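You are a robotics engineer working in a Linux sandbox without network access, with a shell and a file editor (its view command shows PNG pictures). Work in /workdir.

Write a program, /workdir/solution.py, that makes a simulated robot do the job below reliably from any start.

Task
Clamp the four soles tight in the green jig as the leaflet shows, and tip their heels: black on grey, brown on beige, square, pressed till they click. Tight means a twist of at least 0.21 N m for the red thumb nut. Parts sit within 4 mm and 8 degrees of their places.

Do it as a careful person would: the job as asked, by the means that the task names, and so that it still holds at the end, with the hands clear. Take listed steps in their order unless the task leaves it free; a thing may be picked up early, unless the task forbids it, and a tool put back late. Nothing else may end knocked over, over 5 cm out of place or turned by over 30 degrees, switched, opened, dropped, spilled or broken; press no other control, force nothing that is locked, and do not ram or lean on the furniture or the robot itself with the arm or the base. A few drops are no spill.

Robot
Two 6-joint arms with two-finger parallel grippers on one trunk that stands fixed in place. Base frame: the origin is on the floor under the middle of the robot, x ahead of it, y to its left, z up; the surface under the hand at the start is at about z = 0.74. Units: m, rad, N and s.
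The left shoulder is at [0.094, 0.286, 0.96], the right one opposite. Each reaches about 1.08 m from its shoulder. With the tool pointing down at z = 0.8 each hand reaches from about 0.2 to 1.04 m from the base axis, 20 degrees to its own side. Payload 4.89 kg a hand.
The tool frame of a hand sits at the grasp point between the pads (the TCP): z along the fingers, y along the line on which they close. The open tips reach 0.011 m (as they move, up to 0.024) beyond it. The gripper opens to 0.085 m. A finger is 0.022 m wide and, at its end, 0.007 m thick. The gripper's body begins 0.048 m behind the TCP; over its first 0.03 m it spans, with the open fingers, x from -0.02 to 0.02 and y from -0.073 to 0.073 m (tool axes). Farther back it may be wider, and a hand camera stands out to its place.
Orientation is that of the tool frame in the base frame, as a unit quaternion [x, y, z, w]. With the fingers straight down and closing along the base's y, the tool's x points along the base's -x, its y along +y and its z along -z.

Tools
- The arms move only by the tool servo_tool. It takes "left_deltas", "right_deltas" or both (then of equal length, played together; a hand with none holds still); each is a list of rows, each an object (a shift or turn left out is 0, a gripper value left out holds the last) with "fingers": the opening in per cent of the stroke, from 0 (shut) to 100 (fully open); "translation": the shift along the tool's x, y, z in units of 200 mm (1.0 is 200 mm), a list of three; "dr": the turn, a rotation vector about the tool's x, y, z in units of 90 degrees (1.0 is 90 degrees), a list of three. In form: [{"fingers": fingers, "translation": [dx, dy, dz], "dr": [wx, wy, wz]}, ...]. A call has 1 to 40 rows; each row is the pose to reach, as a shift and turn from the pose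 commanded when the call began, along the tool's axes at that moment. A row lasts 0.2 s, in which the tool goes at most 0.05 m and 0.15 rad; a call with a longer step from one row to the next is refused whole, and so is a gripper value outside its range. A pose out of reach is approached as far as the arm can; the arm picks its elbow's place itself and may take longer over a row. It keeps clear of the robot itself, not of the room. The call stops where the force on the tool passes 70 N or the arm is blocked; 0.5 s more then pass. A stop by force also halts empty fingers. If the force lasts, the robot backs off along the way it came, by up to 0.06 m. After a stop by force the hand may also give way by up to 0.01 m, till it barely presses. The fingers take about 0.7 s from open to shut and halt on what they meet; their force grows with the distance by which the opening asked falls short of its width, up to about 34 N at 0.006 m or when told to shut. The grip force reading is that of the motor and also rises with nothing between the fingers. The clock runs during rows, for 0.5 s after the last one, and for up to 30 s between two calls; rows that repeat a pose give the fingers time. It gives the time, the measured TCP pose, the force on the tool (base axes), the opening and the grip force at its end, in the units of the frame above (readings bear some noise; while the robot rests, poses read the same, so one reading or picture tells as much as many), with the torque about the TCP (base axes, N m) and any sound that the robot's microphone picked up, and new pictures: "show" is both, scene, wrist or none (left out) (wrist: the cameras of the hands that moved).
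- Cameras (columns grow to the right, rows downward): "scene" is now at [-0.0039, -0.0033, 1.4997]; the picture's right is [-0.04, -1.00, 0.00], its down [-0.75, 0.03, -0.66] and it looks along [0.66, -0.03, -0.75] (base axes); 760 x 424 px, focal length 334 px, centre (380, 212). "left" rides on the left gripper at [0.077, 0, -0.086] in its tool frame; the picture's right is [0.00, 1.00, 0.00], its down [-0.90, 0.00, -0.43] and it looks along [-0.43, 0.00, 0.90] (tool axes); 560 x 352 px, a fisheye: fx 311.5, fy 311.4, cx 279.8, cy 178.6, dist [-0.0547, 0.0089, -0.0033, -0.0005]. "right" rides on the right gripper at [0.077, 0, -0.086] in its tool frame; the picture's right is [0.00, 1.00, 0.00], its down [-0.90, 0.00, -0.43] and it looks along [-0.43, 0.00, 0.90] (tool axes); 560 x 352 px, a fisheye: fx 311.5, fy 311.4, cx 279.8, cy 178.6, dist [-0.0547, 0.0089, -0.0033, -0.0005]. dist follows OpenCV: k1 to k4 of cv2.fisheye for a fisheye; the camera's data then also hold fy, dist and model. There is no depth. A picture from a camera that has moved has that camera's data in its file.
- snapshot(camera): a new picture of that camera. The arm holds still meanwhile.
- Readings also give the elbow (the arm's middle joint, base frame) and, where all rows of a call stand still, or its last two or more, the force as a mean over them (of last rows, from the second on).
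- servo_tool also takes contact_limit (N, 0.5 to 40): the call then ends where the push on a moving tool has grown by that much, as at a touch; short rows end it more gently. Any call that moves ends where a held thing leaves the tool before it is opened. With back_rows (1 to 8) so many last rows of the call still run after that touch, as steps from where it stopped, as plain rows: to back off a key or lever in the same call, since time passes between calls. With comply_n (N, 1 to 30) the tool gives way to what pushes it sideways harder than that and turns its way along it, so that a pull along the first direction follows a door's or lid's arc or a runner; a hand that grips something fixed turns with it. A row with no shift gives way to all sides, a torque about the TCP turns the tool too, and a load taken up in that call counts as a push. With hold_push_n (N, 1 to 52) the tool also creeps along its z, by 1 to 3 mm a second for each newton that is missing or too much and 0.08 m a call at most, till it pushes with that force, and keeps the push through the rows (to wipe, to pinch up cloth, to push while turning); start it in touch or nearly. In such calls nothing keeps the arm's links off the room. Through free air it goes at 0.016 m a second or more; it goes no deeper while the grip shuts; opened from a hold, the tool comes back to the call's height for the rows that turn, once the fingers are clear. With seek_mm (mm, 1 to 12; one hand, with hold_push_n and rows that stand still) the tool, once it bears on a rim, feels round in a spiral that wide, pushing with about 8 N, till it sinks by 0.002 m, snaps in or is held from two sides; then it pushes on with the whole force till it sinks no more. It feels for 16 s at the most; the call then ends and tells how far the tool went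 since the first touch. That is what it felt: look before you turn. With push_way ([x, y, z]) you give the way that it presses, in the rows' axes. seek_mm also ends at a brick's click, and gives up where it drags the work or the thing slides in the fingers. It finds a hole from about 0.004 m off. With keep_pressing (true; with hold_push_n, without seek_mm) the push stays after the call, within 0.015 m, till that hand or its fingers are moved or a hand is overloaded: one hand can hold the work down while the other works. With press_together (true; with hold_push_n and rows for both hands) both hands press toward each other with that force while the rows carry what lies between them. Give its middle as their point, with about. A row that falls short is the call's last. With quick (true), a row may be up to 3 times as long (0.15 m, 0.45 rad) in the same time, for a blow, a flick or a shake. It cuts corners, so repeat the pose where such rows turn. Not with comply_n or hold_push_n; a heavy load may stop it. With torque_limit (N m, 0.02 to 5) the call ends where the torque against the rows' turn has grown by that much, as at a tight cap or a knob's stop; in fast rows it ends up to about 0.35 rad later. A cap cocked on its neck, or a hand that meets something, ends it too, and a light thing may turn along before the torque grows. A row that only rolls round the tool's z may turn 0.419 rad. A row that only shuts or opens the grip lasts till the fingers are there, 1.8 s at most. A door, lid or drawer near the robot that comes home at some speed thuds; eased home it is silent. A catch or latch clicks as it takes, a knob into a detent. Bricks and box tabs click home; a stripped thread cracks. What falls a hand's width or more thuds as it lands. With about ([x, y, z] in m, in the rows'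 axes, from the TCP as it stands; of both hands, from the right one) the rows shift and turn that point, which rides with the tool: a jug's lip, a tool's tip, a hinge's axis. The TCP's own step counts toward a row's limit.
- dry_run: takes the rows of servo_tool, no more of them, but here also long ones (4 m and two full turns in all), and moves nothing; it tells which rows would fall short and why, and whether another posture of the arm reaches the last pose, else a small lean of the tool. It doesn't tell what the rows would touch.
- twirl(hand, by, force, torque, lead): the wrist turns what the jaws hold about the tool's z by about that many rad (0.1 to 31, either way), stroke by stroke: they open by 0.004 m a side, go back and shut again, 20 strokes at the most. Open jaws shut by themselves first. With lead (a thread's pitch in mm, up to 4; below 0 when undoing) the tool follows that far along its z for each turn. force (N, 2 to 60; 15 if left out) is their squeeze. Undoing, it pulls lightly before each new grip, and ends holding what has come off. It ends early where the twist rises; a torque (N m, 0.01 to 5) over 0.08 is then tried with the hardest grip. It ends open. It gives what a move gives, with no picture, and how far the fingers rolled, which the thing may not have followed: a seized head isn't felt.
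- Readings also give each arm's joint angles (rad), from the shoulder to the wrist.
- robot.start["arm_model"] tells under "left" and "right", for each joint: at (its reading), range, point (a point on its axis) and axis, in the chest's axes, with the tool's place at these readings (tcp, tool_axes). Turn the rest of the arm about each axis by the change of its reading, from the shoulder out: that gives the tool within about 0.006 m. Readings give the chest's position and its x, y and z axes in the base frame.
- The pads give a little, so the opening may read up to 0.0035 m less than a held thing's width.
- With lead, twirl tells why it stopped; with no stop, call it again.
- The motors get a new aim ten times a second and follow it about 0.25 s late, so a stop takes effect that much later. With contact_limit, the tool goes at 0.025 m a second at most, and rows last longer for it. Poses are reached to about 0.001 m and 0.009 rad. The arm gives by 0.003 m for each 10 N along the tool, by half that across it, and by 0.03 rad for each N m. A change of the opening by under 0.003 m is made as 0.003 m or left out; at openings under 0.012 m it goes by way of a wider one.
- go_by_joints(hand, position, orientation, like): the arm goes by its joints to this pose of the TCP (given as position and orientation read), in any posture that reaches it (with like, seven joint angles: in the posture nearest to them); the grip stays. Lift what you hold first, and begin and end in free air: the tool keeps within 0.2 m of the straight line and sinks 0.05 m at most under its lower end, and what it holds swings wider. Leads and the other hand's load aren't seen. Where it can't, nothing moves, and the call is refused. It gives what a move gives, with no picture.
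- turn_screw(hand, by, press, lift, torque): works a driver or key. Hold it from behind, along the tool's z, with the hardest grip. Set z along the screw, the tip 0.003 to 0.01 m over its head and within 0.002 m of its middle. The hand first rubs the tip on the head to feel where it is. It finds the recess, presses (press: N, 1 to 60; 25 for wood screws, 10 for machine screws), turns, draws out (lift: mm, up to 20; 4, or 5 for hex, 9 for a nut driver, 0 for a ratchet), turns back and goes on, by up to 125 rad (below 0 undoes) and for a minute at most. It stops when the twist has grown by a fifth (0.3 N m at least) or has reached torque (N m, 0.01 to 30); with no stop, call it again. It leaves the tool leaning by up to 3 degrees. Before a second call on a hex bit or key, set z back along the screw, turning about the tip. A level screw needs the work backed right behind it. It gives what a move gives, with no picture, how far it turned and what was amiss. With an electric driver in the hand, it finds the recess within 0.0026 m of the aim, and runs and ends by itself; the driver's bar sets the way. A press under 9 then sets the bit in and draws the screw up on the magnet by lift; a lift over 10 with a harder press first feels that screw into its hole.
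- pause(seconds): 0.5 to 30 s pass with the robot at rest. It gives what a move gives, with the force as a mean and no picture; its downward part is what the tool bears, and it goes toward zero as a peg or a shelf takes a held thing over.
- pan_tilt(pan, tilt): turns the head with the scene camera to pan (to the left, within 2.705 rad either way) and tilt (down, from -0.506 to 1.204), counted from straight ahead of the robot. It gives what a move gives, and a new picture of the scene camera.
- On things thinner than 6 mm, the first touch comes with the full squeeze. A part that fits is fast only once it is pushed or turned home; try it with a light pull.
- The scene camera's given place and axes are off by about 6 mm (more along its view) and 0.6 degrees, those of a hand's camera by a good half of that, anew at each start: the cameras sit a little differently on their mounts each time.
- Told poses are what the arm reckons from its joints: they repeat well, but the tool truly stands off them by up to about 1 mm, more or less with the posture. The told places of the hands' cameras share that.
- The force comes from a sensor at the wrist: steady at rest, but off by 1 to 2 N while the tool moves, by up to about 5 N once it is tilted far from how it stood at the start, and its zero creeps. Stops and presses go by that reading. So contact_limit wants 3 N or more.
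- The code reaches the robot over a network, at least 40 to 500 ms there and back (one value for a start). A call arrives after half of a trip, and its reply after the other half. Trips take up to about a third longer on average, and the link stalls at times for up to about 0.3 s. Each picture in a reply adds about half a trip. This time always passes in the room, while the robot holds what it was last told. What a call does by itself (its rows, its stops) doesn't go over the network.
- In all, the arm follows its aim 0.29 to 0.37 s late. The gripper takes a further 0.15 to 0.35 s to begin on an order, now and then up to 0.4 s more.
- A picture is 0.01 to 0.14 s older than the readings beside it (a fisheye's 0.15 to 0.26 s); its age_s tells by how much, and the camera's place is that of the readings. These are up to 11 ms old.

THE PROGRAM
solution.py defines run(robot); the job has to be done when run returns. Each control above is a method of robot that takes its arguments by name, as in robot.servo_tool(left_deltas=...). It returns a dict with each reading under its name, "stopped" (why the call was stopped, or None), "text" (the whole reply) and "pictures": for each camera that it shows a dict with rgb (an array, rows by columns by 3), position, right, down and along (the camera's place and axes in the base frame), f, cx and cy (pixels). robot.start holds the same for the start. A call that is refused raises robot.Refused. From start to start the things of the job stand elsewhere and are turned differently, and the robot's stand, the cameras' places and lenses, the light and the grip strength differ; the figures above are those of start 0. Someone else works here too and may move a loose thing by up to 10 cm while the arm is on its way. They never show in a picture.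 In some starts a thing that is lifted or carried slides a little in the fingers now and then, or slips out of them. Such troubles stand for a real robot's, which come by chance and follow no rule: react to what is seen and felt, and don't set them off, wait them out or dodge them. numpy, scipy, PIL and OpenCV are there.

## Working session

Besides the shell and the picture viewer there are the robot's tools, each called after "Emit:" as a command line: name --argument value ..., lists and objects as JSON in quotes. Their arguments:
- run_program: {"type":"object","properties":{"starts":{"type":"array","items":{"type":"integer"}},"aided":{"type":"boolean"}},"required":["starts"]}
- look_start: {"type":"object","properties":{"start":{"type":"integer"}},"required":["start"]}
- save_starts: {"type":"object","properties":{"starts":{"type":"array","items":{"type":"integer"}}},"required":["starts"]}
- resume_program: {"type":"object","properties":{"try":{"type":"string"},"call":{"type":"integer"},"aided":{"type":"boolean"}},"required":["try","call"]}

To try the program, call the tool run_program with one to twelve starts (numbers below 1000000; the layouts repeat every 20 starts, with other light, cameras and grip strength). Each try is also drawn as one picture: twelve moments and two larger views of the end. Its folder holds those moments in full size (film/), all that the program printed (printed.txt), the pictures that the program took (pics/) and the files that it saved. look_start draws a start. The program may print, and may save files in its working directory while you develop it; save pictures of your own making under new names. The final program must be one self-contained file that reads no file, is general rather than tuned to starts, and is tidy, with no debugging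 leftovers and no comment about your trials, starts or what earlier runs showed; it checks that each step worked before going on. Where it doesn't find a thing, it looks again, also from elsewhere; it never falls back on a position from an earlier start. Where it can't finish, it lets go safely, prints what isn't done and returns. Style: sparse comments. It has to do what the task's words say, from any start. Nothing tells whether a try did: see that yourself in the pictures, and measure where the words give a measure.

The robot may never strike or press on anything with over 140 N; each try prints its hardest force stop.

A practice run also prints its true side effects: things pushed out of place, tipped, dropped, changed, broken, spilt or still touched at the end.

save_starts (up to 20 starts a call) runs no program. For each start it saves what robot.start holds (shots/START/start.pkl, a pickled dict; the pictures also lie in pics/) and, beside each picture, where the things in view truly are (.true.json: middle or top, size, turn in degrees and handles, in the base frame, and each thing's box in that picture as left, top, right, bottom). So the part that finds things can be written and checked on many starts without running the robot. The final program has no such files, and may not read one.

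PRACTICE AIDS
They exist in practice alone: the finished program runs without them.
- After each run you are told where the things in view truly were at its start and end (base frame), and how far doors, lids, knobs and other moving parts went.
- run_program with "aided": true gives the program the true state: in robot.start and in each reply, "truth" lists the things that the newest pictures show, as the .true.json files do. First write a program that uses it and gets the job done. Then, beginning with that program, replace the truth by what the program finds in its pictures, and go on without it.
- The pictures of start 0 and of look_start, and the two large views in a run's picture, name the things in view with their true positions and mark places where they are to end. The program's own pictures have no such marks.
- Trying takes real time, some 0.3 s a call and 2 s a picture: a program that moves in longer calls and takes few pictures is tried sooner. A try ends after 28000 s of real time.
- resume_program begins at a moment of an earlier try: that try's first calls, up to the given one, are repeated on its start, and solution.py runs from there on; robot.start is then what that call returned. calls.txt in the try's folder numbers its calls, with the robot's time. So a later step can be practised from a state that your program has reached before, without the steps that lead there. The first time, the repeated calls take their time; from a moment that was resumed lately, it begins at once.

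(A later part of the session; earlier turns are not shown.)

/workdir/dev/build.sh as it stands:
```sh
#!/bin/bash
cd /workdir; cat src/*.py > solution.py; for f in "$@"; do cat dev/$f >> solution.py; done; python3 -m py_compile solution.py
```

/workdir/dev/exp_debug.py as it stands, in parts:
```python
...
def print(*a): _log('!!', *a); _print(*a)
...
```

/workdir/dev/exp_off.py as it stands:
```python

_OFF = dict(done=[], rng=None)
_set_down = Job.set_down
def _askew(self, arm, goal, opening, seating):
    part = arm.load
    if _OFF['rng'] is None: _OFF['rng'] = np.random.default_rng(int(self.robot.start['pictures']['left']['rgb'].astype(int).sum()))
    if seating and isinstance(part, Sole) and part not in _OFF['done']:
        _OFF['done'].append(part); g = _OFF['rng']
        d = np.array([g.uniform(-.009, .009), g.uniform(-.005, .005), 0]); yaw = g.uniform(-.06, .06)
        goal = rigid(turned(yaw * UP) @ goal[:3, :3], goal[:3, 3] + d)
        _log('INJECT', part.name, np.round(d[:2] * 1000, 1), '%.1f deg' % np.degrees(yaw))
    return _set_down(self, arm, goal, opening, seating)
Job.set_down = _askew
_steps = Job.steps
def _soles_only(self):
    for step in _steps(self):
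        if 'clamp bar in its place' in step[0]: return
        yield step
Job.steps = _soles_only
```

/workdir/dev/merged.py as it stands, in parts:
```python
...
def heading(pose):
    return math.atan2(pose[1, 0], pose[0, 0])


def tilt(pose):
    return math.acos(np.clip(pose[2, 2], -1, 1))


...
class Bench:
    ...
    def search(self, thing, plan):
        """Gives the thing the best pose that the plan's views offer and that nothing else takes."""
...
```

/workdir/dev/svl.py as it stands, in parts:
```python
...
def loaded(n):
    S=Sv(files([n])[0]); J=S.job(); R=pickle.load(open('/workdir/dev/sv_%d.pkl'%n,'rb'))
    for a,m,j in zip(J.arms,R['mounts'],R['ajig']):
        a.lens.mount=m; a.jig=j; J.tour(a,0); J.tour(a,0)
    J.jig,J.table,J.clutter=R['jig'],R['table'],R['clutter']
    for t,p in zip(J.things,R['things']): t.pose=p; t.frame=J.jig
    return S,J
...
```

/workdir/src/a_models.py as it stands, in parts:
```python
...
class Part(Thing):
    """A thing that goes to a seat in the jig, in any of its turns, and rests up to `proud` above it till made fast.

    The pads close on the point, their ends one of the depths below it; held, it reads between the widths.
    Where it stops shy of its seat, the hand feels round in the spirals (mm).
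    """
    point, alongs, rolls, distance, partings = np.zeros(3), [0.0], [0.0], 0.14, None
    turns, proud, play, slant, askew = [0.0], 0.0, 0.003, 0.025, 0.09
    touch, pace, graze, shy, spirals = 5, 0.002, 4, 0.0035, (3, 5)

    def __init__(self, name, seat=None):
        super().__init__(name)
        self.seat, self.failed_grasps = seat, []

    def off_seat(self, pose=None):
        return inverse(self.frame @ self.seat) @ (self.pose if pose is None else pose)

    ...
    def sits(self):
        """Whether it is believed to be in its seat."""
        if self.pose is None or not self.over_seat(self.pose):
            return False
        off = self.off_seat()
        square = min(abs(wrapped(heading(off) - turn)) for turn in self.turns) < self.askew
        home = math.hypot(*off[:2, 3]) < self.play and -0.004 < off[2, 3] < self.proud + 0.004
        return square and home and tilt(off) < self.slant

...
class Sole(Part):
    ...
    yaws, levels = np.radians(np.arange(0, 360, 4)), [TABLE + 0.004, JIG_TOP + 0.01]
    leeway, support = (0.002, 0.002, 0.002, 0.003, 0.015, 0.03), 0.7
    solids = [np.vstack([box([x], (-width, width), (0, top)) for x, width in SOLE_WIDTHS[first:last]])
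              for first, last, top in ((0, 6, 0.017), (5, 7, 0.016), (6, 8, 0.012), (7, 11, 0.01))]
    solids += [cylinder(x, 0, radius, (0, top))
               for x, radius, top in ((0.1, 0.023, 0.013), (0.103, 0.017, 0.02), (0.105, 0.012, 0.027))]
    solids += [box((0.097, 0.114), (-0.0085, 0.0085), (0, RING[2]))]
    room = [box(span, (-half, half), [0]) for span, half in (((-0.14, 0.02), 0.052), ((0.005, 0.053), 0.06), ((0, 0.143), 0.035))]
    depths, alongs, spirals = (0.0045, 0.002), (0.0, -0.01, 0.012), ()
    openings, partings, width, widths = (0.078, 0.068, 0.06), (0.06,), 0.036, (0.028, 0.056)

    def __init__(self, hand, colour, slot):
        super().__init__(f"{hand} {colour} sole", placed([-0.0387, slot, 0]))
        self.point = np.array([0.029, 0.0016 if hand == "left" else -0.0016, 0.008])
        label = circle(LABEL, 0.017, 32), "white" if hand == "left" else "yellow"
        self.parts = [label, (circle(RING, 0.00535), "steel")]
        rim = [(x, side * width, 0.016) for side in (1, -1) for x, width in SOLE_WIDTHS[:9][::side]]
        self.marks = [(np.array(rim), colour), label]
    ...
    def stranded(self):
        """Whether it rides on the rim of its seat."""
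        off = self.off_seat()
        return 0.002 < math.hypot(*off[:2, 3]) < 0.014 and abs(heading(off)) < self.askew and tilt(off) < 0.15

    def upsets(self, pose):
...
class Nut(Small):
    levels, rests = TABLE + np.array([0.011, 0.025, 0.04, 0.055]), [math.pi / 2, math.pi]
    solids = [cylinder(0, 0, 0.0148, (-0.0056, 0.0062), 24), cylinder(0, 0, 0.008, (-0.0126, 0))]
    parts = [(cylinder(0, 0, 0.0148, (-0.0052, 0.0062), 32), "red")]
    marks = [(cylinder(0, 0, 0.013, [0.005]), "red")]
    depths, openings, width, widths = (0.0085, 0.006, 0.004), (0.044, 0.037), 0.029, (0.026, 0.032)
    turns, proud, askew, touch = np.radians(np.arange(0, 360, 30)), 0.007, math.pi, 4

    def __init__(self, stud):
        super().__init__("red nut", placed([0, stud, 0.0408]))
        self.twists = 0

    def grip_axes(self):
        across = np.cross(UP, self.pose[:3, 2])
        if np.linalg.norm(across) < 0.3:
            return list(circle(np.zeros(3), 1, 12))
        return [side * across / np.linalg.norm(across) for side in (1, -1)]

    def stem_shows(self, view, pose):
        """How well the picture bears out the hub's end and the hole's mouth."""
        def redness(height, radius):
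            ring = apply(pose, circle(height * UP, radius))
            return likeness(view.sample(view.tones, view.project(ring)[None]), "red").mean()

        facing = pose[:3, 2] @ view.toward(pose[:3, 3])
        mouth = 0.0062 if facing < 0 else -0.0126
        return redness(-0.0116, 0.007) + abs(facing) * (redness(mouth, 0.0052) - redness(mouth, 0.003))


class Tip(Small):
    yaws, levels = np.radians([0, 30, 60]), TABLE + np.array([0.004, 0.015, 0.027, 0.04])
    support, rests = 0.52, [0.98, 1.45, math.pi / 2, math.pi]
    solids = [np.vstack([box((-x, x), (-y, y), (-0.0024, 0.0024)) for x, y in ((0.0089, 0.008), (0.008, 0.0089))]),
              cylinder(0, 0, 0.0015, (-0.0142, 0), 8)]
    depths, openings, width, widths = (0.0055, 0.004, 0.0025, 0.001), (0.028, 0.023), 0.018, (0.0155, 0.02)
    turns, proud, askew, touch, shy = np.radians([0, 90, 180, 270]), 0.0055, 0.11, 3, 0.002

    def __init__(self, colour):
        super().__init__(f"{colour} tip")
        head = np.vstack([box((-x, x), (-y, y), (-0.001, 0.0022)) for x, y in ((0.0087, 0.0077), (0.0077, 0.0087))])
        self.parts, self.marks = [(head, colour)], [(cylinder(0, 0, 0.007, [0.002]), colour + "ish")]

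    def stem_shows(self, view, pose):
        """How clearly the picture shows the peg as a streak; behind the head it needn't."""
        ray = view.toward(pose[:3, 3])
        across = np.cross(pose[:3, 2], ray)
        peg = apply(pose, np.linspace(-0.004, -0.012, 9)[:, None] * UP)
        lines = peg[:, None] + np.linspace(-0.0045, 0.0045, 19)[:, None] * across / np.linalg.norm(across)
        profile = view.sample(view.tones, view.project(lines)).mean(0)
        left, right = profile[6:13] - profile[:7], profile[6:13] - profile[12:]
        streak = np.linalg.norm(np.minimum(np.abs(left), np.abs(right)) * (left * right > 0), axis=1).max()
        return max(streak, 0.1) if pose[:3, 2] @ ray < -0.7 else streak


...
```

```bash
cd /workdir && python3 - <<'E'
import sys
sys.path.insert(0,'/workdir/dev'); from ed import *
sub('a_models.py', '''        """Whether it rides on the rim of its seat."""
        off = self.off_seat()
        return 0.002 < math.hypot(*off[:2, 3]) < 0.014 and abs(heading(off)) < self.askew and tilt(off) < 0.15
''', '''        """Whether its heel rides on the pin behind its seat, where a stud cramps the grasp."""
        off = self.off_seat()
        return 0.002 < off[0, 3] < 0.014 and abs(off[1, 3]) < 0.008 and abs(heading(off)) < self.askew and tilt(off) < 0.15
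''')
sub('a_models.py', '''-0.004 < off[2, 3] < self.proud + 0.004''', '''-0.004 < off[2, 3] < self.highest''')
sub('a_models.py', '''    turns, proud, play, slant, askew = [0.0], 0.0, 0.003, 0.025, 0.09
''', '''    turns, proud, highest, play, slant, askew = [0.0], 0.0, 0.004, 0.003, 0.025, 0.09
''')
sub('a_models.py', '''    depths, alongs, spirals = (0.0045, 0.002), (0.0, -0.01, 0.012), ()
''', '''    depths, alongs, highest, spirals = (0.0045, 0.002), (0.0, -0.01, 0.012), 0.002, ()
''')
sub('a_models.py', '''    turns, proud, askew, touch = np.radians(np.arange(0, 360, 30)), 0.007, math.pi, 4
''', '''    turns, proud, highest, askew, touch = np.radians(np.arange(0, 360, 30)), 0.007, 0.011, math.pi, 4
''')
sub('a_models.py', '''    turns, proud, askew, touch, shy = np.radians([0, 90, 180, 270]), 0.0055, 0.11, 3, 0.002
''', '''    turns, proud, highest, askew, touch, shy = np.radians([0, 90, 180, 270]), 0.0055, 0.0095, 0.11, 3, 0.002
''')
E
grep -h "saw .*sole.*seat" runs/04[78]_start*/log.txt runs/07[01]_start*/log.txt | python3 -c "
import sys,re,numpy as np
R=[]
for l in sys.stdin:
    m=re.search(r'tilt ([\d.]+) moved.*seat \[([^\]]*)\] (\S+)',l)
    R.append([float(m[1]),*map(float,m[2].split()),float(m[3])])
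R=np.array(R); s=R[R[:,3]<2.5]
print(len(R),len(s)); print(np.percentile(s,[0,1,5,50,95,99,100],axis=0).round(2))
print(R[(R[:,3]>1)&(R[:,3]<4.6)])
"
grep -h "saw clamp bar.*seat" runs/04[78]_start*/log.txt | python3 -c "
import sys,re,numpy as np
R=[]
for l in sys.stdin:
    m=re.search(r'tilt ([\d.]+) moved.*seat \[([^\]]*)\] (\S+)',l)
    R.append([float(m[1]),*map(float,m[2].split()),float(m[3])])
R=np.array(R); print(R)
"; sed -n '/^\[4[0-9] /,/^\[8[0-5] /p' runs/071_start668/log.txt | cut -c1-230 | head -50
```

```text
400 244
[[ 0.   -1.2  -1.   -1.   -0.6 ]
 [ 0.   -1.   -1.   -0.6  -0.6 ]
 [ 0.   -0.8  -0.8  -0.5  -0.4 ]
 [ 0.2   0.3   0.   -0.2   0.  ]
 [ 0.5   1.    0.7   0.2   0.4 ]
 [ 0.76  1.2   0.96  0.4   0.6 ]
 [ 0.9   1.3   1.3   0.5   0.6 ]]
[[  1.6  -0.4  -0.9   4.4   1.7]
 [  1.7  -0.6  -0.9   4.5   1.7]
 [  1.   -1.7  -0.1   4.1   2.5]
 [  1.3  -1.8   0.    4.2   2.5]
 [  1.2  -1.7   1.4   4.2  -4.1]
 [  1.1  -1.8   1.5   4.2  -4.1]
 [  1.5  -2.5  -1.1   4.4   2.9]
 [  1.   -1.9  -0.1   4.    3.2]
 [  0.8  -2.   -0.3   3.8   3.2]
 [  3.  -13.3  -3.3   3.5  -2.5]]
[[ 0.3  0.5 -0.6  0.3 -0.4]
 [ 0.2  0.5 -0.5 -1.4  0. ]
 [ 0.1 -0.7 -1.2 -1.6  0.1]
 [ 0.1  0.4 -0.3 -0.4  0. ]
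 [ 0.2 -0.1 -0.9 -0.9  0.1]
 [ 0.  -0.3 -1.1 -1.4  0.3]
 [ 0.1 -1.5  0.1 -0.9  0. ]
 [ 0.1 -0.6 -1.7 -0.4 -0.1]
 [ 0.3 -0.8 -1.6 -0.4 -0.1]
 [ 0.1  0.1 -0.5 -1.6  0.1]
 [ 0.1  0.1 -1.  -1.  -0. ]
 [ 0.1 -0.6 -0.9 -1.1  0.4]
 [ 0.1 -0.1  0.1 -0.7 -0. ]
 [ 0.2 -0.1  0.1 -0.6 -0. ]
 [ 0.  -0.  -0.8 -1.  -0.2]
 [ 0.2 -0.2 -0.6 -0.4  0. ]
 [ 0.4 -0.7 -1.  -0.  -0.4]
 [ 0.1  1.2 -1.4 -0.8 -0.2]
 [ 0.2 -0.1 -1.8 -0.7 -0.1]
 [ 0.1  0.3 -0.3 -1.2  0. ]
 [ 0.1  0.1 -0.2 -0.9  0.1]
 [ 0.1 -0.9 -0.7 -1.   0.1]]
[41 191s]   saw left grey sole q0.89 [0.5362 0.2981 0.7398] yaw -173 tilt 0.1 moved 0.4  TRUE err [ 0.3 -0.1 -0.2] yaw -0.4 tilt 0
[41 191s]   take left [0.5075 0.2932 0.7664] [ 0.12  0.   -0.  ] 0.078  -> [0.6976 0.1941 0.7786] [-3.14  0.    0.  ] 0.06 True
[44 198s]     servo_tool {'contact_limit': 5} left [0.5083 0.2939 0.774 ] F [0.9, 0.4, 0.8] w 0.0783 stopped in row 9 (left hand): touch
[44 198s] !! Trying to put the left grey sole in its place: the fingers met something above the left grey sole.
[44 198s] PUT left grey sole [0.5362 0.2981 0.7398] cpu 58
[48 215s]   saw left grey sole q0.00 [0.5362 0.2981 0.7398] yaw -173 tilt 0.1 moved 0.0  TRUE err [-49.6 -57.1  -0.2] yaw -6.4 tilt 0
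[48 215s] SEEK left grey sole [0.5362 0.2981 0.7398]
[51 233s]   found [0.5859 0.3547 0.74  ] tilt 0
[53 246s]   saw left grey sole q0.93 [0.5859 0.3546 0.74  ] yaw -167 tilt 0.2 moved 0.2  TRUE err [ 0.2 -0.6  0. ] yaw 0.1 tilt 0
[56 263s]   saw left grey sole q0.89 [0.5859 0.3548 0.7402] yaw -167 tilt 0.3 moved 0.4  TRUE err [ 0.1 -0.3  0.2] yaw 0.2 tilt 0
[56 263s]   take left [0.558  0.3467 0.767 ] [0.23 0.   0.  ] 0.078  -> [0.6977 0.1941 0.7786] [-3.14  0.    0.  ] 0.06 True
[62 277s]   held w 0.0363 off [0.6 0.4 1.5]
[62 277s] INJECT left grey sole [-4.3 -1.8] -2.6 deg
[62 277s] !! Trying to put the left grey sole in its place: a place is out of reach.
[65 281s]   hover off [-0.1  0.1 25.1] w 0.0363 
[66 285s]     servo_tool {'contact_limit': 5} left [0.559  0.3472 0.7682] F [0.3, 0.4, 1.0] w 0.0363 stopped in row 16 (left hand): touch
[68 290s] PUT left grey sole [0.5861 0.3554 0.74  ] cpu 64
[70 299s]   saw left grey sole q0.89 [0.5852 0.355  0.74  ] yaw -167 tilt 0.1 moved 1.0  TRUE err [ 0.5 -0.2  0. ] yaw 0.2 tilt 0
[70 299s]   take left [0.5574 0.3468 0.7667] [0.23 0.   0.  ] 0.078  -> [0.6976 0.1941 0.7786] [-3.14  0.    0.  ] 0.06 True
[73 308s]   held w 0.0357 off [-0.1  0.8  1.1]
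[76 324s]   hover off [ 0.3  0.5 19. ] w 0.0357 
[77 327s]     servo_tool {'contact_limit': 5} left [0.6976 0.1947 0.78  ] F [0.2, 0.6, 0.5] w 0.0357 stopped in row 12 (left hand): touch
[83 346s]   saw left grey sole q0.89 [0.6692 0.1925 0.7518] yaw 0 tilt 0.2 moved 1.1 seat [ 0.6  0.1 -0.2] 0.3 TRUE err [ 0.2 -0.3 -0.2] yaw 0.4 tilt 0
```

```bash
cd /workdir && dev/build.sh exp_debug.py exp_off.py && echo built
```

```text
built
```

Emit:
run_program --starts '[668,604,605,606,608,610]' --aided true

```text
start 668: the program ran to its end; ended at 440 s after 121 calls; force stops 0; side effects: none; picture: runs/072_start668/film.png
truly, at the start (base frame, m): left grey sandal sole middle [0.536, 0.297, 0.763], turned 7.0 degrees; right grey sandal sole middle [0.639, -0.209, 0.763], turned 0.0 degrees; left beige sandal sole middle [0.661, 0.464, 0.763], turned -169.0 degrees; right beige sandal sole middle [0.681, -0.325, 0.763], turned 172.0 degrees; clamp bar middle [0.844, 0.056, 0.747], turned -88.0 degrees; red thumb nut middle [0.942, 0.451, 0.749], turned -72.0 degrees; red thumb nut middle [1.001, 0.358, 0.749], turned -81.0 degrees; black peg tip middle [0.924, -0.307, 0.748], turned 146.0 degrees; black peg tip middle [0.815, -0.15, 0.748], turned 43.0 degrees; brown peg tip middle [0.921, -0.356, 0.748], turned 92.0 degrees; brown peg tip middle [0.881, -0.347, 0.748], turned -136.0 degrees; seat core middle [0.6, 0.575, 0.748], turned -90.0 degrees; water coupling middle [0.695, 0.575, 0.772], turned 90.0 degrees; cavity block middle [0.6, 0.652, 0.766], turned -90.0 degrees; copper sprue bush middle [0.75, 0.575, 0.762], turned -90.0 degrees; drilled holder middle [0.755, 0.575, 0.753], turned -90.0 degrees
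truly, at the end (base frame, m): left grey sandal sole middle [0.668, 0.194, 0.775], turned 180.0 degrees; right grey sandal sole middle [0.668, 0.097, 0.775], turned 180.0 degrees; left beige sandal sole middle [0.668, 0.004, 0.775], turned -180.0 degrees; right beige sandal sole middle [0.669, -0.094, 0.775], turned -180.0 degrees; clamp bar middle [0.844, 0.056, 0.747], turned -88.0 degrees; red thumb nut middle [0.942, 0.451, 0.749], turned -72.0 degrees; black peg tip middle [0.924, -0.307, 0.748], turned 146.0 degrees; black peg tip middle [0.407, 0.0, 0.749], turned 90.0 degrees; brown peg tip middle [0.921, -0.356, 0.748], turned 92.0 degrees; brown peg tip middle [0.881, -0.347, 0.748], turned -136.0 degrees; cavity block middle [0.6, 0.652, 0.766], turned -90.0 degrees; seat core middle [0.6, 0.575, 0.748], turned -90.0 degrees; brass thumb nut middle [0.58, 0.74, 0.749], turned 90.0 degrees; core pin middle [0.58, 0.815, 0.758], turned -90.0 degrees; cavity block middle [0.7, 0.652, 0.766], turned 90.0 degrees; copper sprue bush middle [0.75, 0.575, 0.762], turned -90.0 degrees
The soles are clamped and the heels are tipped.

start 604: the program ran to its end; ended at 477 s after 151 calls; force stops 0; side effects: none; picture: runs/072_start604/film.png
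truly, at the start (base frame, m): left grey sandal sole middle [0.658, 0.316, 0.763], turned 174.0 degrees; right grey sandal sole middle [0.741, -0.207, 0.763], turned -180.0 degrees; left beige sandal sole middle [0.628, 0.44, 0.763], turned 175.0 degrees; right beige sandal sole middle [0.743, -0.31, 0.763], turned -179.0 degrees; clamp bar middle [0.912, 0.047, 0.747], turned -90.0 degrees; red thumb nut middle [0.881, 0.323, 0.749], turned -95.0 degrees; red thumb nut middle [0.942, 0.388, 0.749], turned -87.0 degrees; black peg tip middle [0.869, 0.044, 0.748], turned -61.0 degrees; black peg tip middle [0.933, -0.381, 0.748], turned -28.0 degrees; brown peg tip middle [0.887, -0.026, 0.748], turned 65.0 degrees; brown peg tip middle [0.668, -0.393, 0.748], turned 117.0 degrees; tip holder middle [0.905, -0.265, 0.753], turned -90.0 degrees; water coupling middle [0.745, 0.575, 0.772], turned 90.0 degrees; seat core middle [0.65, 0.575, 0.748], turned -90.0 degrees; copper sprue bush middle [0.8, 0.575, 0.762], turned -90.0 degrees; guide pillar middle [0.865, 0.575, 0.792], turned -90.0 degrees
truly, at the end (base frame, m): left grey sandal sole middle [0.719, 0.194, 0.775], turned 180.0 degrees; right grey sandal sole middle [0.719, 0.096, 0.775], turned -179.0 degrees; left beige sandal sole middle [0.718, 0.003, 0.775], turned 180.0 degrees; right beige sandal sole middle [0.718, -0.094, 0.775], turned 180.0 degrees; clamp bar middle [0.912, 0.047, 0.747], turned -90.0 degrees; red thumb nut middle [0.881, 0.323, 0.749], turned -95.0 degrees; red thumb nut middle [0.942, 0.388, 0.749], turned -87.0 degrees; black peg tip middle [0.458, 0.0, 0.749], turned -90.0 degrees; black peg tip middle [0.933, -0.381, 0.748], turned -28.0 degrees; brown peg tip middle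 [0.457, -0.1, 0.749], turned 90.0 degrees; brown peg tip middle [0.668, -0.393, 0.748], turned 117.0 degrees; cavity block middle [0.65, 0.652, 0.766], turned -90.0 degrees; seat core middle [0.65, 0.575, 0.748], turned -90.0 degrees; brass thumb nut middle [0.63, 0.74, 0.749], turned 90.0 degrees; water coupling middle [0.745, 0.575, 0.772], turned 90.0 degrees; cavity block middle [0.75, 0.652, 0.766], turned 90.0 degrees
The soles are clamped and the heels are tipped.

start 605: the program ran to its end; ended at 578 s after 200 calls; force stops 0; side effects: none; picture: runs/072_start605/film.png
truly, at the start (base frame, m): left grey sandal sole middle [0.618, 0.363, 0.763], turned -178.0 degrees; right grey sandal sole middle [0.595, -0.167, 0.763], turned 175.0 degrees; left beige sandal sole middle [0.548, 0.494, 0.763], turned -179.0 degrees; right beige sandal sole middle [0.606, -0.32, 0.763], turned 20.0 degrees; clamp bar middle [0.806, 0.138, 0.747], turned -91.0 degrees; red thumb nut middle [0.947, 0.37, 0.749], turned -80.0 degrees; red thumb nut middle [0.79, 0.407, 0.749], turned 94.0 degrees; black peg tip middle [0.605, -0.004, 0.76], turned -104.0 degrees; black peg tip middle [0.834, -0.154, 0.748], turned -100.0 degrees; brown peg tip middle [0.704, 0.012, 0.76], turned -128.0 degrees; brown peg tip middle [0.772, 0.008, 0.748], turned 123.0 degrees; tip holder middle [0.802, -0.179, 0.753], turned -90.0 degrees; water coupling middle [0.645, 0.625, 0.772], turned 90.0 degrees; guide pillar middle [0.765, 0.625, 0.792], turned -90.0 degrees; copper sprue bush middle [0.7, 0.625, 0.762], turned -90.0 degrees; tipping leaflet middle [0.937, 0.1, 0.873], turned -90.0 degrees
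truly, at the end (base frame, m): left grey sandal sole middle [0.618, 0.244, 0.775], turned -180.0 degrees; right grey sandal sole middle [0.619, 0.147, 0.775], turned 180.0 degrees; left beige sandal sole middle [0.619, 0.054, 0.775], turned 180.0 degrees; right beige sandal sole middle [0.618, -0.044, 0.775], turned 180.0 degrees; clamp bar middle [0.806, 0.138, 0.747], turned -91.0 degrees; red thumb nut middle [0.947, 0.37, 0.749], turned -80.0 degrees; red thumb nut middle [0.79, 0.407, 0.749], turned 94.0 degrees; black peg tip middle [0.357, 0.001, 0.748], turned -90.0 degrees; black peg tip middle [0.834, -0.154, 0.748], turned -100.0 degrees; brown peg tip middle [0.356, 0.1, 0.748], turned -90.0 degrees; brown peg tip middle [0.357, -0.1, 0.748], turned 90.0 degrees; seat core middle [0.55, 0.625, 0.748], turned -90.0 degrees; cavity block middle [0.55, 0.702, 0.766], turned -90.0 degrees; water coupling middle [0.645, 0.625, 0.772], turned 90.0 degrees; brass thumb nut middle [0.53, 0.79, 0.749], turned 90.0 degrees; cavity block middle [0.65, 0.702, 0.766], turned 90.0 degrees
The soles are clamped and the heels are tipped.

start 606: the program ran to its end; ended at 519 s after 180 calls; force stops 0; side effects: none; picture: runs/072_start606/film.png
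truly, at the start (base frame, m): left grey sandal sole middle [0.571, 0.26, 0.763], turned -179.0 degrees; right grey sandal sole middle [0.668, -0.263, 0.763], turned 179.0 degrees; left beige sandal sole middle [0.665, 0.368, 0.763], turned 179.0 degrees; right beige sandal sole middle [0.666, -0.372, 0.763], turned 179.0 degrees; clamp bar middle [0.85, 0.0, 0.747], turned -90.0 degrees; red thumb nut middle [0.651, 0.457, 0.749], turned 31.0 degrees; red thumb nut middle [0.883, 0.402, 0.749], turned 120.0 degrees; black peg tip middle [0.713, -0.073, 0.76], turned 75.0 degrees; black peg tip middle [0.854, -0.2, 0.748], turned 110.0 degrees; brown peg tip middle [0.776, 0.143, 0.76], turned 66.0 degrees; brown peg tip middle [0.634, -0.445, 0.748], turned -79.0 degrees; water coupling middle [0.695, 0.525, 0.772], turned 90.0 degrees; copper sprue bush middle [0.75, 0.525, 0.762], turned -90.0 degrees; seat core middle [0.6, 0.525, 0.748], turned -90.0 degrees; guide pillar middle [0.815, 0.525, 0.792], turned -90.0 degrees; drilled holder middle [0.755, 0.525, 0.753], turned -90.0 degrees
truly, at the end (base frame, m): left grey sandal sole middle [0.668, 0.144, 0.775], turned 180.0 degrees; right grey sandal sole middle [0.669, 0.045, 0.775], turned -180.0 degrees; left beige sandal sole middle [0.668, -0.046, 0.775], turned -180.0 degrees; right beige sandal sole middle [0.668, -0.143, 0.775], turned -180.0 degrees; clamp bar middle [0.85, 0.0, 0.747], turned -90.0 degrees; red thumb nut middle [0.651, 0.457, 0.749], turned 31.0 degrees; red thumb nut middle [0.883, 0.402, 0.749], turned 120.0 degrees; black peg tip middle [0.407, 0.0, 0.749], turned 0.0 degrees; black peg tip middle [0.854, -0.2, 0.748], turned 110.0 degrees; brown peg tip middle [0.407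, 0.099, 0.748], turned 90.0 degrees; brown peg tip middle [0.634, -0.445, 0.748], turned -79.0 degrees; cavity block middle [0.6, 0.602, 0.766], turned -90.0 degrees; brass thumb nut middle [0.58, 0.69, 0.749], turned 90.0 degrees; seat core middle [0.6, 0.525, 0.748], turned -90.0 degrees; core pin middle [0.58, 0.765, 0.758], turned -90.0 degrees; cavity block middle [0.7, 0.602, 0.766], turned 90.0 degrees
The soles are clamped and the heels are tipped.

start 608: the program ran to its end; ended at 506 s after 166 calls; force stops 0; side effects: none; picture: runs/072_start608/film.png
truly, at the start (base frame, m): left grey sandal sole middle [0.536, 0.297, 0.763], turned 7.0 degrees; right grey sandal sole middle [0.639, -0.209, 0.763], turned 0.0 degrees; left beige sandal sole middle [0.661, 0.464, 0.763], turned -169.0 degrees; right beige sandal sole middle [0.681, -0.326, 0.763], turned 172.0 degrees; clamp bar middle [0.844, 0.056, 0.747], turned -88.0 degrees; red thumb nut middle [0.942, 0.451, 0.749], turned -72.0 degrees; red thumb nut middle [1.001, 0.358, 0.749], turned -81.0 degrees; black peg tip middle [0.924, -0.307, 0.748], turned 146.0 degrees; black peg tip middle [0.815, -0.15, 0.748], turned 43.0 degrees; brown peg tip middle [0.921, -0.356, 0.748], turned 92.0 degrees; brown peg tip middle [0.881, -0.347, 0.748], turned -136.0 degrees; tip holder middle [0.855, -0.265, 0.753], turned -90.0 degrees; seat core middle [0.6, 0.575, 0.748], turned -90.0 degrees; water coupling middle [0.695, 0.575, 0.772], turned 90.0 degrees; cavity block middle [0.6, 0.652, 0.766], turned -90.0 degrees; copper sprue bush middle [0.75, 0.575, 0.762], turned -90.0 degrees
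truly, at the end (base frame, m): left grey sandal sole middle [0.668, 0.194, 0.775], turned 180.0 degrees; right grey sandal sole middle [0.669, 0.096, 0.775], turned 180.0 degrees; left beige sandal sole middle [0.669, 0.003, 0.775], turned -180.0 degrees; right beige sandal sole middle [0.669, -0.093, 0.775], turned 180.0 degrees; clamp bar middle [0.844, 0.056, 0.747], turned -88.0 degrees; red thumb nut middle [0.942, 0.451, 0.749], turned -72.0 degrees; red thumb nut middle [1.001, 0.358, 0.749], turned -81.0 degrees; black peg tip middle [0.924, -0.307, 0.748], turned 146.0 degrees; black peg tip middle [0.407, 0.0, 0.748], turned 90.0 degrees; brown peg tip middle [0.921, -0.356, 0.748], turned 92.0 degrees; brown peg tip middle [0.881, -0.347, 0.748], turned -136.0 degrees; cavity block middle [0.6, 0.652, 0.766], turned -90.0 degrees; seat core middle [0.6, 0.575, 0.748], turned -90.0 degrees; brass thumb nut middle [0.58, 0.74, 0.749], turned 90.0 degrees; water coupling middle [0.695, 0.575, 0.772], turned 90.0 degrees; cavity block middle [0.7, 0.652, 0.766], turned 90.0 degrees
The soles are clamped and the heels are tipped.

start 610: the program ran to its end; ended at 603 s after 216 calls; force stops 0; side effects: none; picture: runs/072_start610/film.png
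truly, at the start (base frame, m): left grey sandal sole middle [0.618, 0.213, 0.763], turned -178.0 degrees; right grey sandal sole middle [0.636, -0.336, 0.763], turned 178.0 degrees; left beige sandal sole middle [0.618, 0.319, 0.763], turned 179.0 degrees; right beige sandal sole middle [0.556, -0.462, 0.763], turned 170.0 degrees; clamp bar middle [0.806, -0.046, 0.747], turned -89.0 degrees; red thumb nut middle [0.65, 0.41, 0.749], turned 24.0 degrees; red thumb nut middle [0.834, 0.276, 0.749], turned -54.0 degrees; black peg tip middle [0.772, -0.215, 0.748], turned 52.0 degrees; black peg tip middle [0.875, -0.389, 0.748], turned 127.0 degrees; brown peg tip middle [0.856, -0.461, 0.748], turned -115.0 degrees; brown peg tip middle [0.814, -0.183, 0.762], turned -178.0 degrees; water coupling middle [0.645, 0.475, 0.772], turned 90.0 degrees; guide pillar middle [0.765, 0.475, 0.792], turned -90.0 degrees; copper sprue bush middle [0.7, 0.475, 0.762], turned -90.0 degrees; drilled holder middle [0.705, 0.475, 0.753], turned -90.0 degrees; seat core middle [0.55, 0.475, 0.748], turned -90.0 degrees
truly, at the end (base frame, m): left grey sandal sole middle [0.618, 0.094, 0.775], turned 180.0 degrees; right grey sandal sole middle [0.619, -0.004, 0.775], turned 180.0 degrees; left beige sandal sole middle [0.618, -0.096, 0.775], turned -180.0 degrees; right beige sandal sole middle [0.618, -0.194, 0.775], turned -180.0 degrees; clamp bar middle [0.806, -0.046, 0.747], turned -89.0 degrees; red thumb nut middle [0.65, 0.41, 0.749], turned 24.0 degrees; red thumb nut middle [0.834, 0.276, 0.749], turned -54.0 degrees; black peg tip middle [0.357, 0.0, 0.749], turned 90.0 degrees; black peg tip middle [0.875, -0.389, 0.748], turned 127.0 degrees; brown peg tip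 middle [0.856, -0.461, 0.748], turned -115.0 degrees; brown peg tip middle [0.357, -0.1, 0.748], turned 180.0 degrees; cavity block middle [0.55, 0.552, 0.766], turned -90.0 degrees; brass thumb nut middle [0.53, 0.64, 0.749], turned 90.0 degrees; core pin middle [0.53, 0.715, 0.758], turned -90.0 degrees; seat core middle [0.55, 0.475, 0.748], turned -90.0 degrees; cavity block middle [0.65, 0.552, 0.766], turned 90.0 degrees
The soles are clamped and the heels are tipped.
```

```bash
cd /workdir && for d in runs/072_start*; do echo "== $d"; grep -h "INJECT\|DRAG\|!! Try\|saw .*sole.*seat" $d/log.txt | sed -e 's/Trying to //; s/  */ /g; s/\[ /[/g; s/ \]/]/g' | sed -e 's/q[01]\.[0-9]* \[[^]]*\] yaw [-0-9]* //; s/moved [0-9.]* //; s/TRUE.*//; s/^\[[0-9]* [0-9]*s\] //; s/ sole//' | cut -c1-60 | tr '\n' ';' ; echo; done; dev/build.sh && cp solution.py bak/solution_073.py && cp -r src bak/src_073 && python3 -m pyflakes solution.py 2>&1 | head; awk 'length>130' solution.py | wc -l; grep -n "print\|open(\|pickle\|truth" solution.py
```

```text
== runs/072_start604
INJECT left grey [6.3 -4.7] -3.4 deg;saw left grey tilt 0.2 seat [0.7 -0.2 -0.2] -0.4 ;INJECT right grey [0.3 2.1] 1.6 deg;saw right grey tilt 0.2 seat [0.7 -0.4 -0.4] 0.6 ;INJECT left beige [-4.3 -1.] 0.3 deg;saw left beige tilt 2.6 seat [-4.1 -0.8 5.7] 0.4 ;saw left beige tilt 2.5 seat [-3.8 -0.6 5.5] 0.4 ;saw left beige tilt 0.5 seat [-0.5 -0.6 -0.5] -0.1 ;INJECT right beige [-1.7 -3.5] 2.4 deg;saw right beige tilt 0.4 seat [0.3 -0.7 -0.6] -0.0 ;
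== runs/072_start605
INJECT left grey [-4.6 3.4] 1.0 deg;saw left grey tilt 2.6 seat [-5.9 2.2 5.7] 0.2 ;saw left grey tilt 2.8 seat [-5.9 1.9 5.9] 0.1 ;saw left grey tilt 0.3 seat [0.4 0.3 -0.1] 0.0 ;INJECT right grey [3. 2.7] -1.9 deg;saw right grey tilt 0.1 seat [1. -0.1 -0.4] -0.4 ;INJECT left beige [-7.8 -1.9] 2.1 deg;saw left beige tilt 2.7 seat [-8.3 -2.3 5.6] 2.0 ;saw left beige tilt 2.6 seat [-8.2 -2.3 5.6] 2.0 ;saw left beige tilt 0.3 seat [0.7 0.4 -0.5] -0.3 ;INJECT right beige [-3.6 -2.3] 1.8 deg;saw right beige tilt 2.7 seat [-4.4 -4.1 6.] 0.7 ;saw right beige tilt 2.8 seat [-4.4 -4.1 6.] 0.7 ;saw right beige tilt 0.1 seat [-0.2 -0.4 -0.1] -0.2 ;
== runs/072_start606
INJECT left grey [1.4 -3.8] -3.3 deg;saw left grey tilt 0.1 seat [0.1 0.5 -0.3] -0.3 ;INJECT right grey [5.9 -4.6] -0.8 deg;saw right grey tilt 3.2 seat [6.6 -3.1 5.5] 0.1 ;DRAG right grey left [0.6937 0.0432 0.7988] [0. 0. 0.] [-0.0;saw right grey tilt 0.1 seat [0.5 -0.8 -0.] 0.2 ;INJECT left beige [-7.8 2.6] -2.4 deg;saw left beige tilt 2.2 seat [-8.8 4.8 5.4] -1.6 ;saw left beige tilt 2.2 seat [-8.9 4.6 5.2] -1.6 ;saw left beige tilt 0.3 seat [-0.5 0.8 -0.5] 0.1 ;INJECT right beige [1. 4.8] -3.1 deg;saw right beige tilt 2.0 seat [-0.2 6.5 5.2] -5.3 ;saw right beige tilt 2.2 seat [-0.6 6.7 5.1] -5.4 ;saw right beige tilt 0.2 seat [-1. 0.8 -0.4] 0.2 ;
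== runs/072_start608
INJECT left grey [-6.7 2.2] 2.5 deg;saw left grey tilt 2.6 seat [-7.5 0.5 5.9] 0.9 ;saw left grey tilt 2.7 seat [-7.4 1.1 5.9] 0.9 ;saw left grey tilt 0.1 seat [-0.3 0.5 0.1] -0.0 ;INJECT right grey [6.3 -2.7] -0.7 deg;saw right grey tilt 3.0 seat [6.9 -2.5 5.7] -0.3 ;DRAG right grey left [0.6936 0.0932 0.7989] [0. 0. 0.] [-0.0;saw right grey tilt 0.2 seat [0.9 -0.7 -0.2] -0.0 ;INJECT left beige [4.6 -2.5] 0.5 deg;saw left beige tilt 3.2 seat [5.9 -1.2 5.8] 0.4 ;DRAG left beige left [0.6931 0.0037 0.7991] [0. 0. 0.] [-0.0;saw left beige tilt 0.2 seat [0.7 -0.7 -0.1] 0.1 ;INJECT right beige [3.7 1.7] -0.7 deg;saw right beige tilt 3.0 seat [4.7 1.5 5.9] -0.3 ;DRAG right beige right [0.6914 -0.0929 0.7991] [0. 0. 0.] [-;saw right beige tilt 0.3 seat [0.3 0.8 -0.4] -0.1 ;
== runs/072_start610
INJECT left grey [-7.4 2.2] -1.3 deg;saw left grey tilt 2.4 seat [-7.9 3.9 5.4] -0.4 ;saw left grey tilt 2.4 seat [-7.9 3.9 5.5] -0.4 ;saw left grey tilt 0.2 seat [-0.4 0.2 -0.1] -0.2 ;INJECT right grey [2.8 1.7] -2.4 deg;saw right grey tilt 0.2 seat [1. 0.3 -0.2] -0.5 ;INJECT left beige [-7.9 1.3] -2.1 deg;saw left beige tilt 2.3 seat [-7.8 3.1 5.5] -1.5 ;saw left beige tilt 2.4 seat [-7.6 3.5 5.3] -1.5 ;saw left beige tilt 0.3 seat [-0.2 -0.1 -0.2] 0.2 ;INJECT right beige [6.5 1.3] 2.7 deg;saw right beige tilt 3.0 seat [7. -0.2 5.8] 2.2 ;DRAG right beige right [0.6442 -0.1937 0.7991] [0. 0. 0.] [-;saw right beige tilt 3.1 seat [5.2 -0.2 5.9] 1.9 ;DRAG right beige right [0.6424 -0.1938 0.7992] [0. 0. 0.] [-;saw right beige tilt 3.1 seat [4.3 0.3 5.8] 1.7 ;DRAG right beige right [0.6415 -0.1933 0.799] [0. 0. 0.] [-0;saw right beige tilt 3.2 seat [4.2 0.4 5.7] 1.7 ;saw right beige tilt 2.9 seat [4.1 0.2 5.7] 1.6 ;saw right beige tilt 0.3 seat [-0.3 0.1 -0.3] 0.2 ;
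== runs/072_start668
INJECT left grey [-1.3 -1.1] -1.9 deg;saw left grey tilt 0.0 seat [-0.1 0.2 -0.5] -0.3 ;INJECT right grey [2.2 -1.9] -2.7 deg;saw right grey tilt 0.4 seat [0.1 0.1 -0.4] -0.0 ;INJECT left beige [-3.4 -0.7] 3.1 deg;saw left beige tilt 0.2 seat [-1. -0.1 -0.2] 0.2 ;INJECT right beige [1.6 -4.7] -1.0 deg;saw right beige tilt 0.5 seat [0.1 -0.7 -0.4] 0.1 ;
python3.13: No module named pyflakes
0
1184:            printed = slopes.heights(place) > TABLE + 0.015
1186:            return possible and grounded and not known and not printed
1532:            print(f"Trying to {name}: {trouble}.")
1698:                    print(f"Putting a part back: {trouble}.")
1762:                print(f"Drawing back: {trouble}.")
1764:        print("Not done: " + "; ".join(undone) + "." if undone else "The soles are clamped and the heels are tipped.")
```

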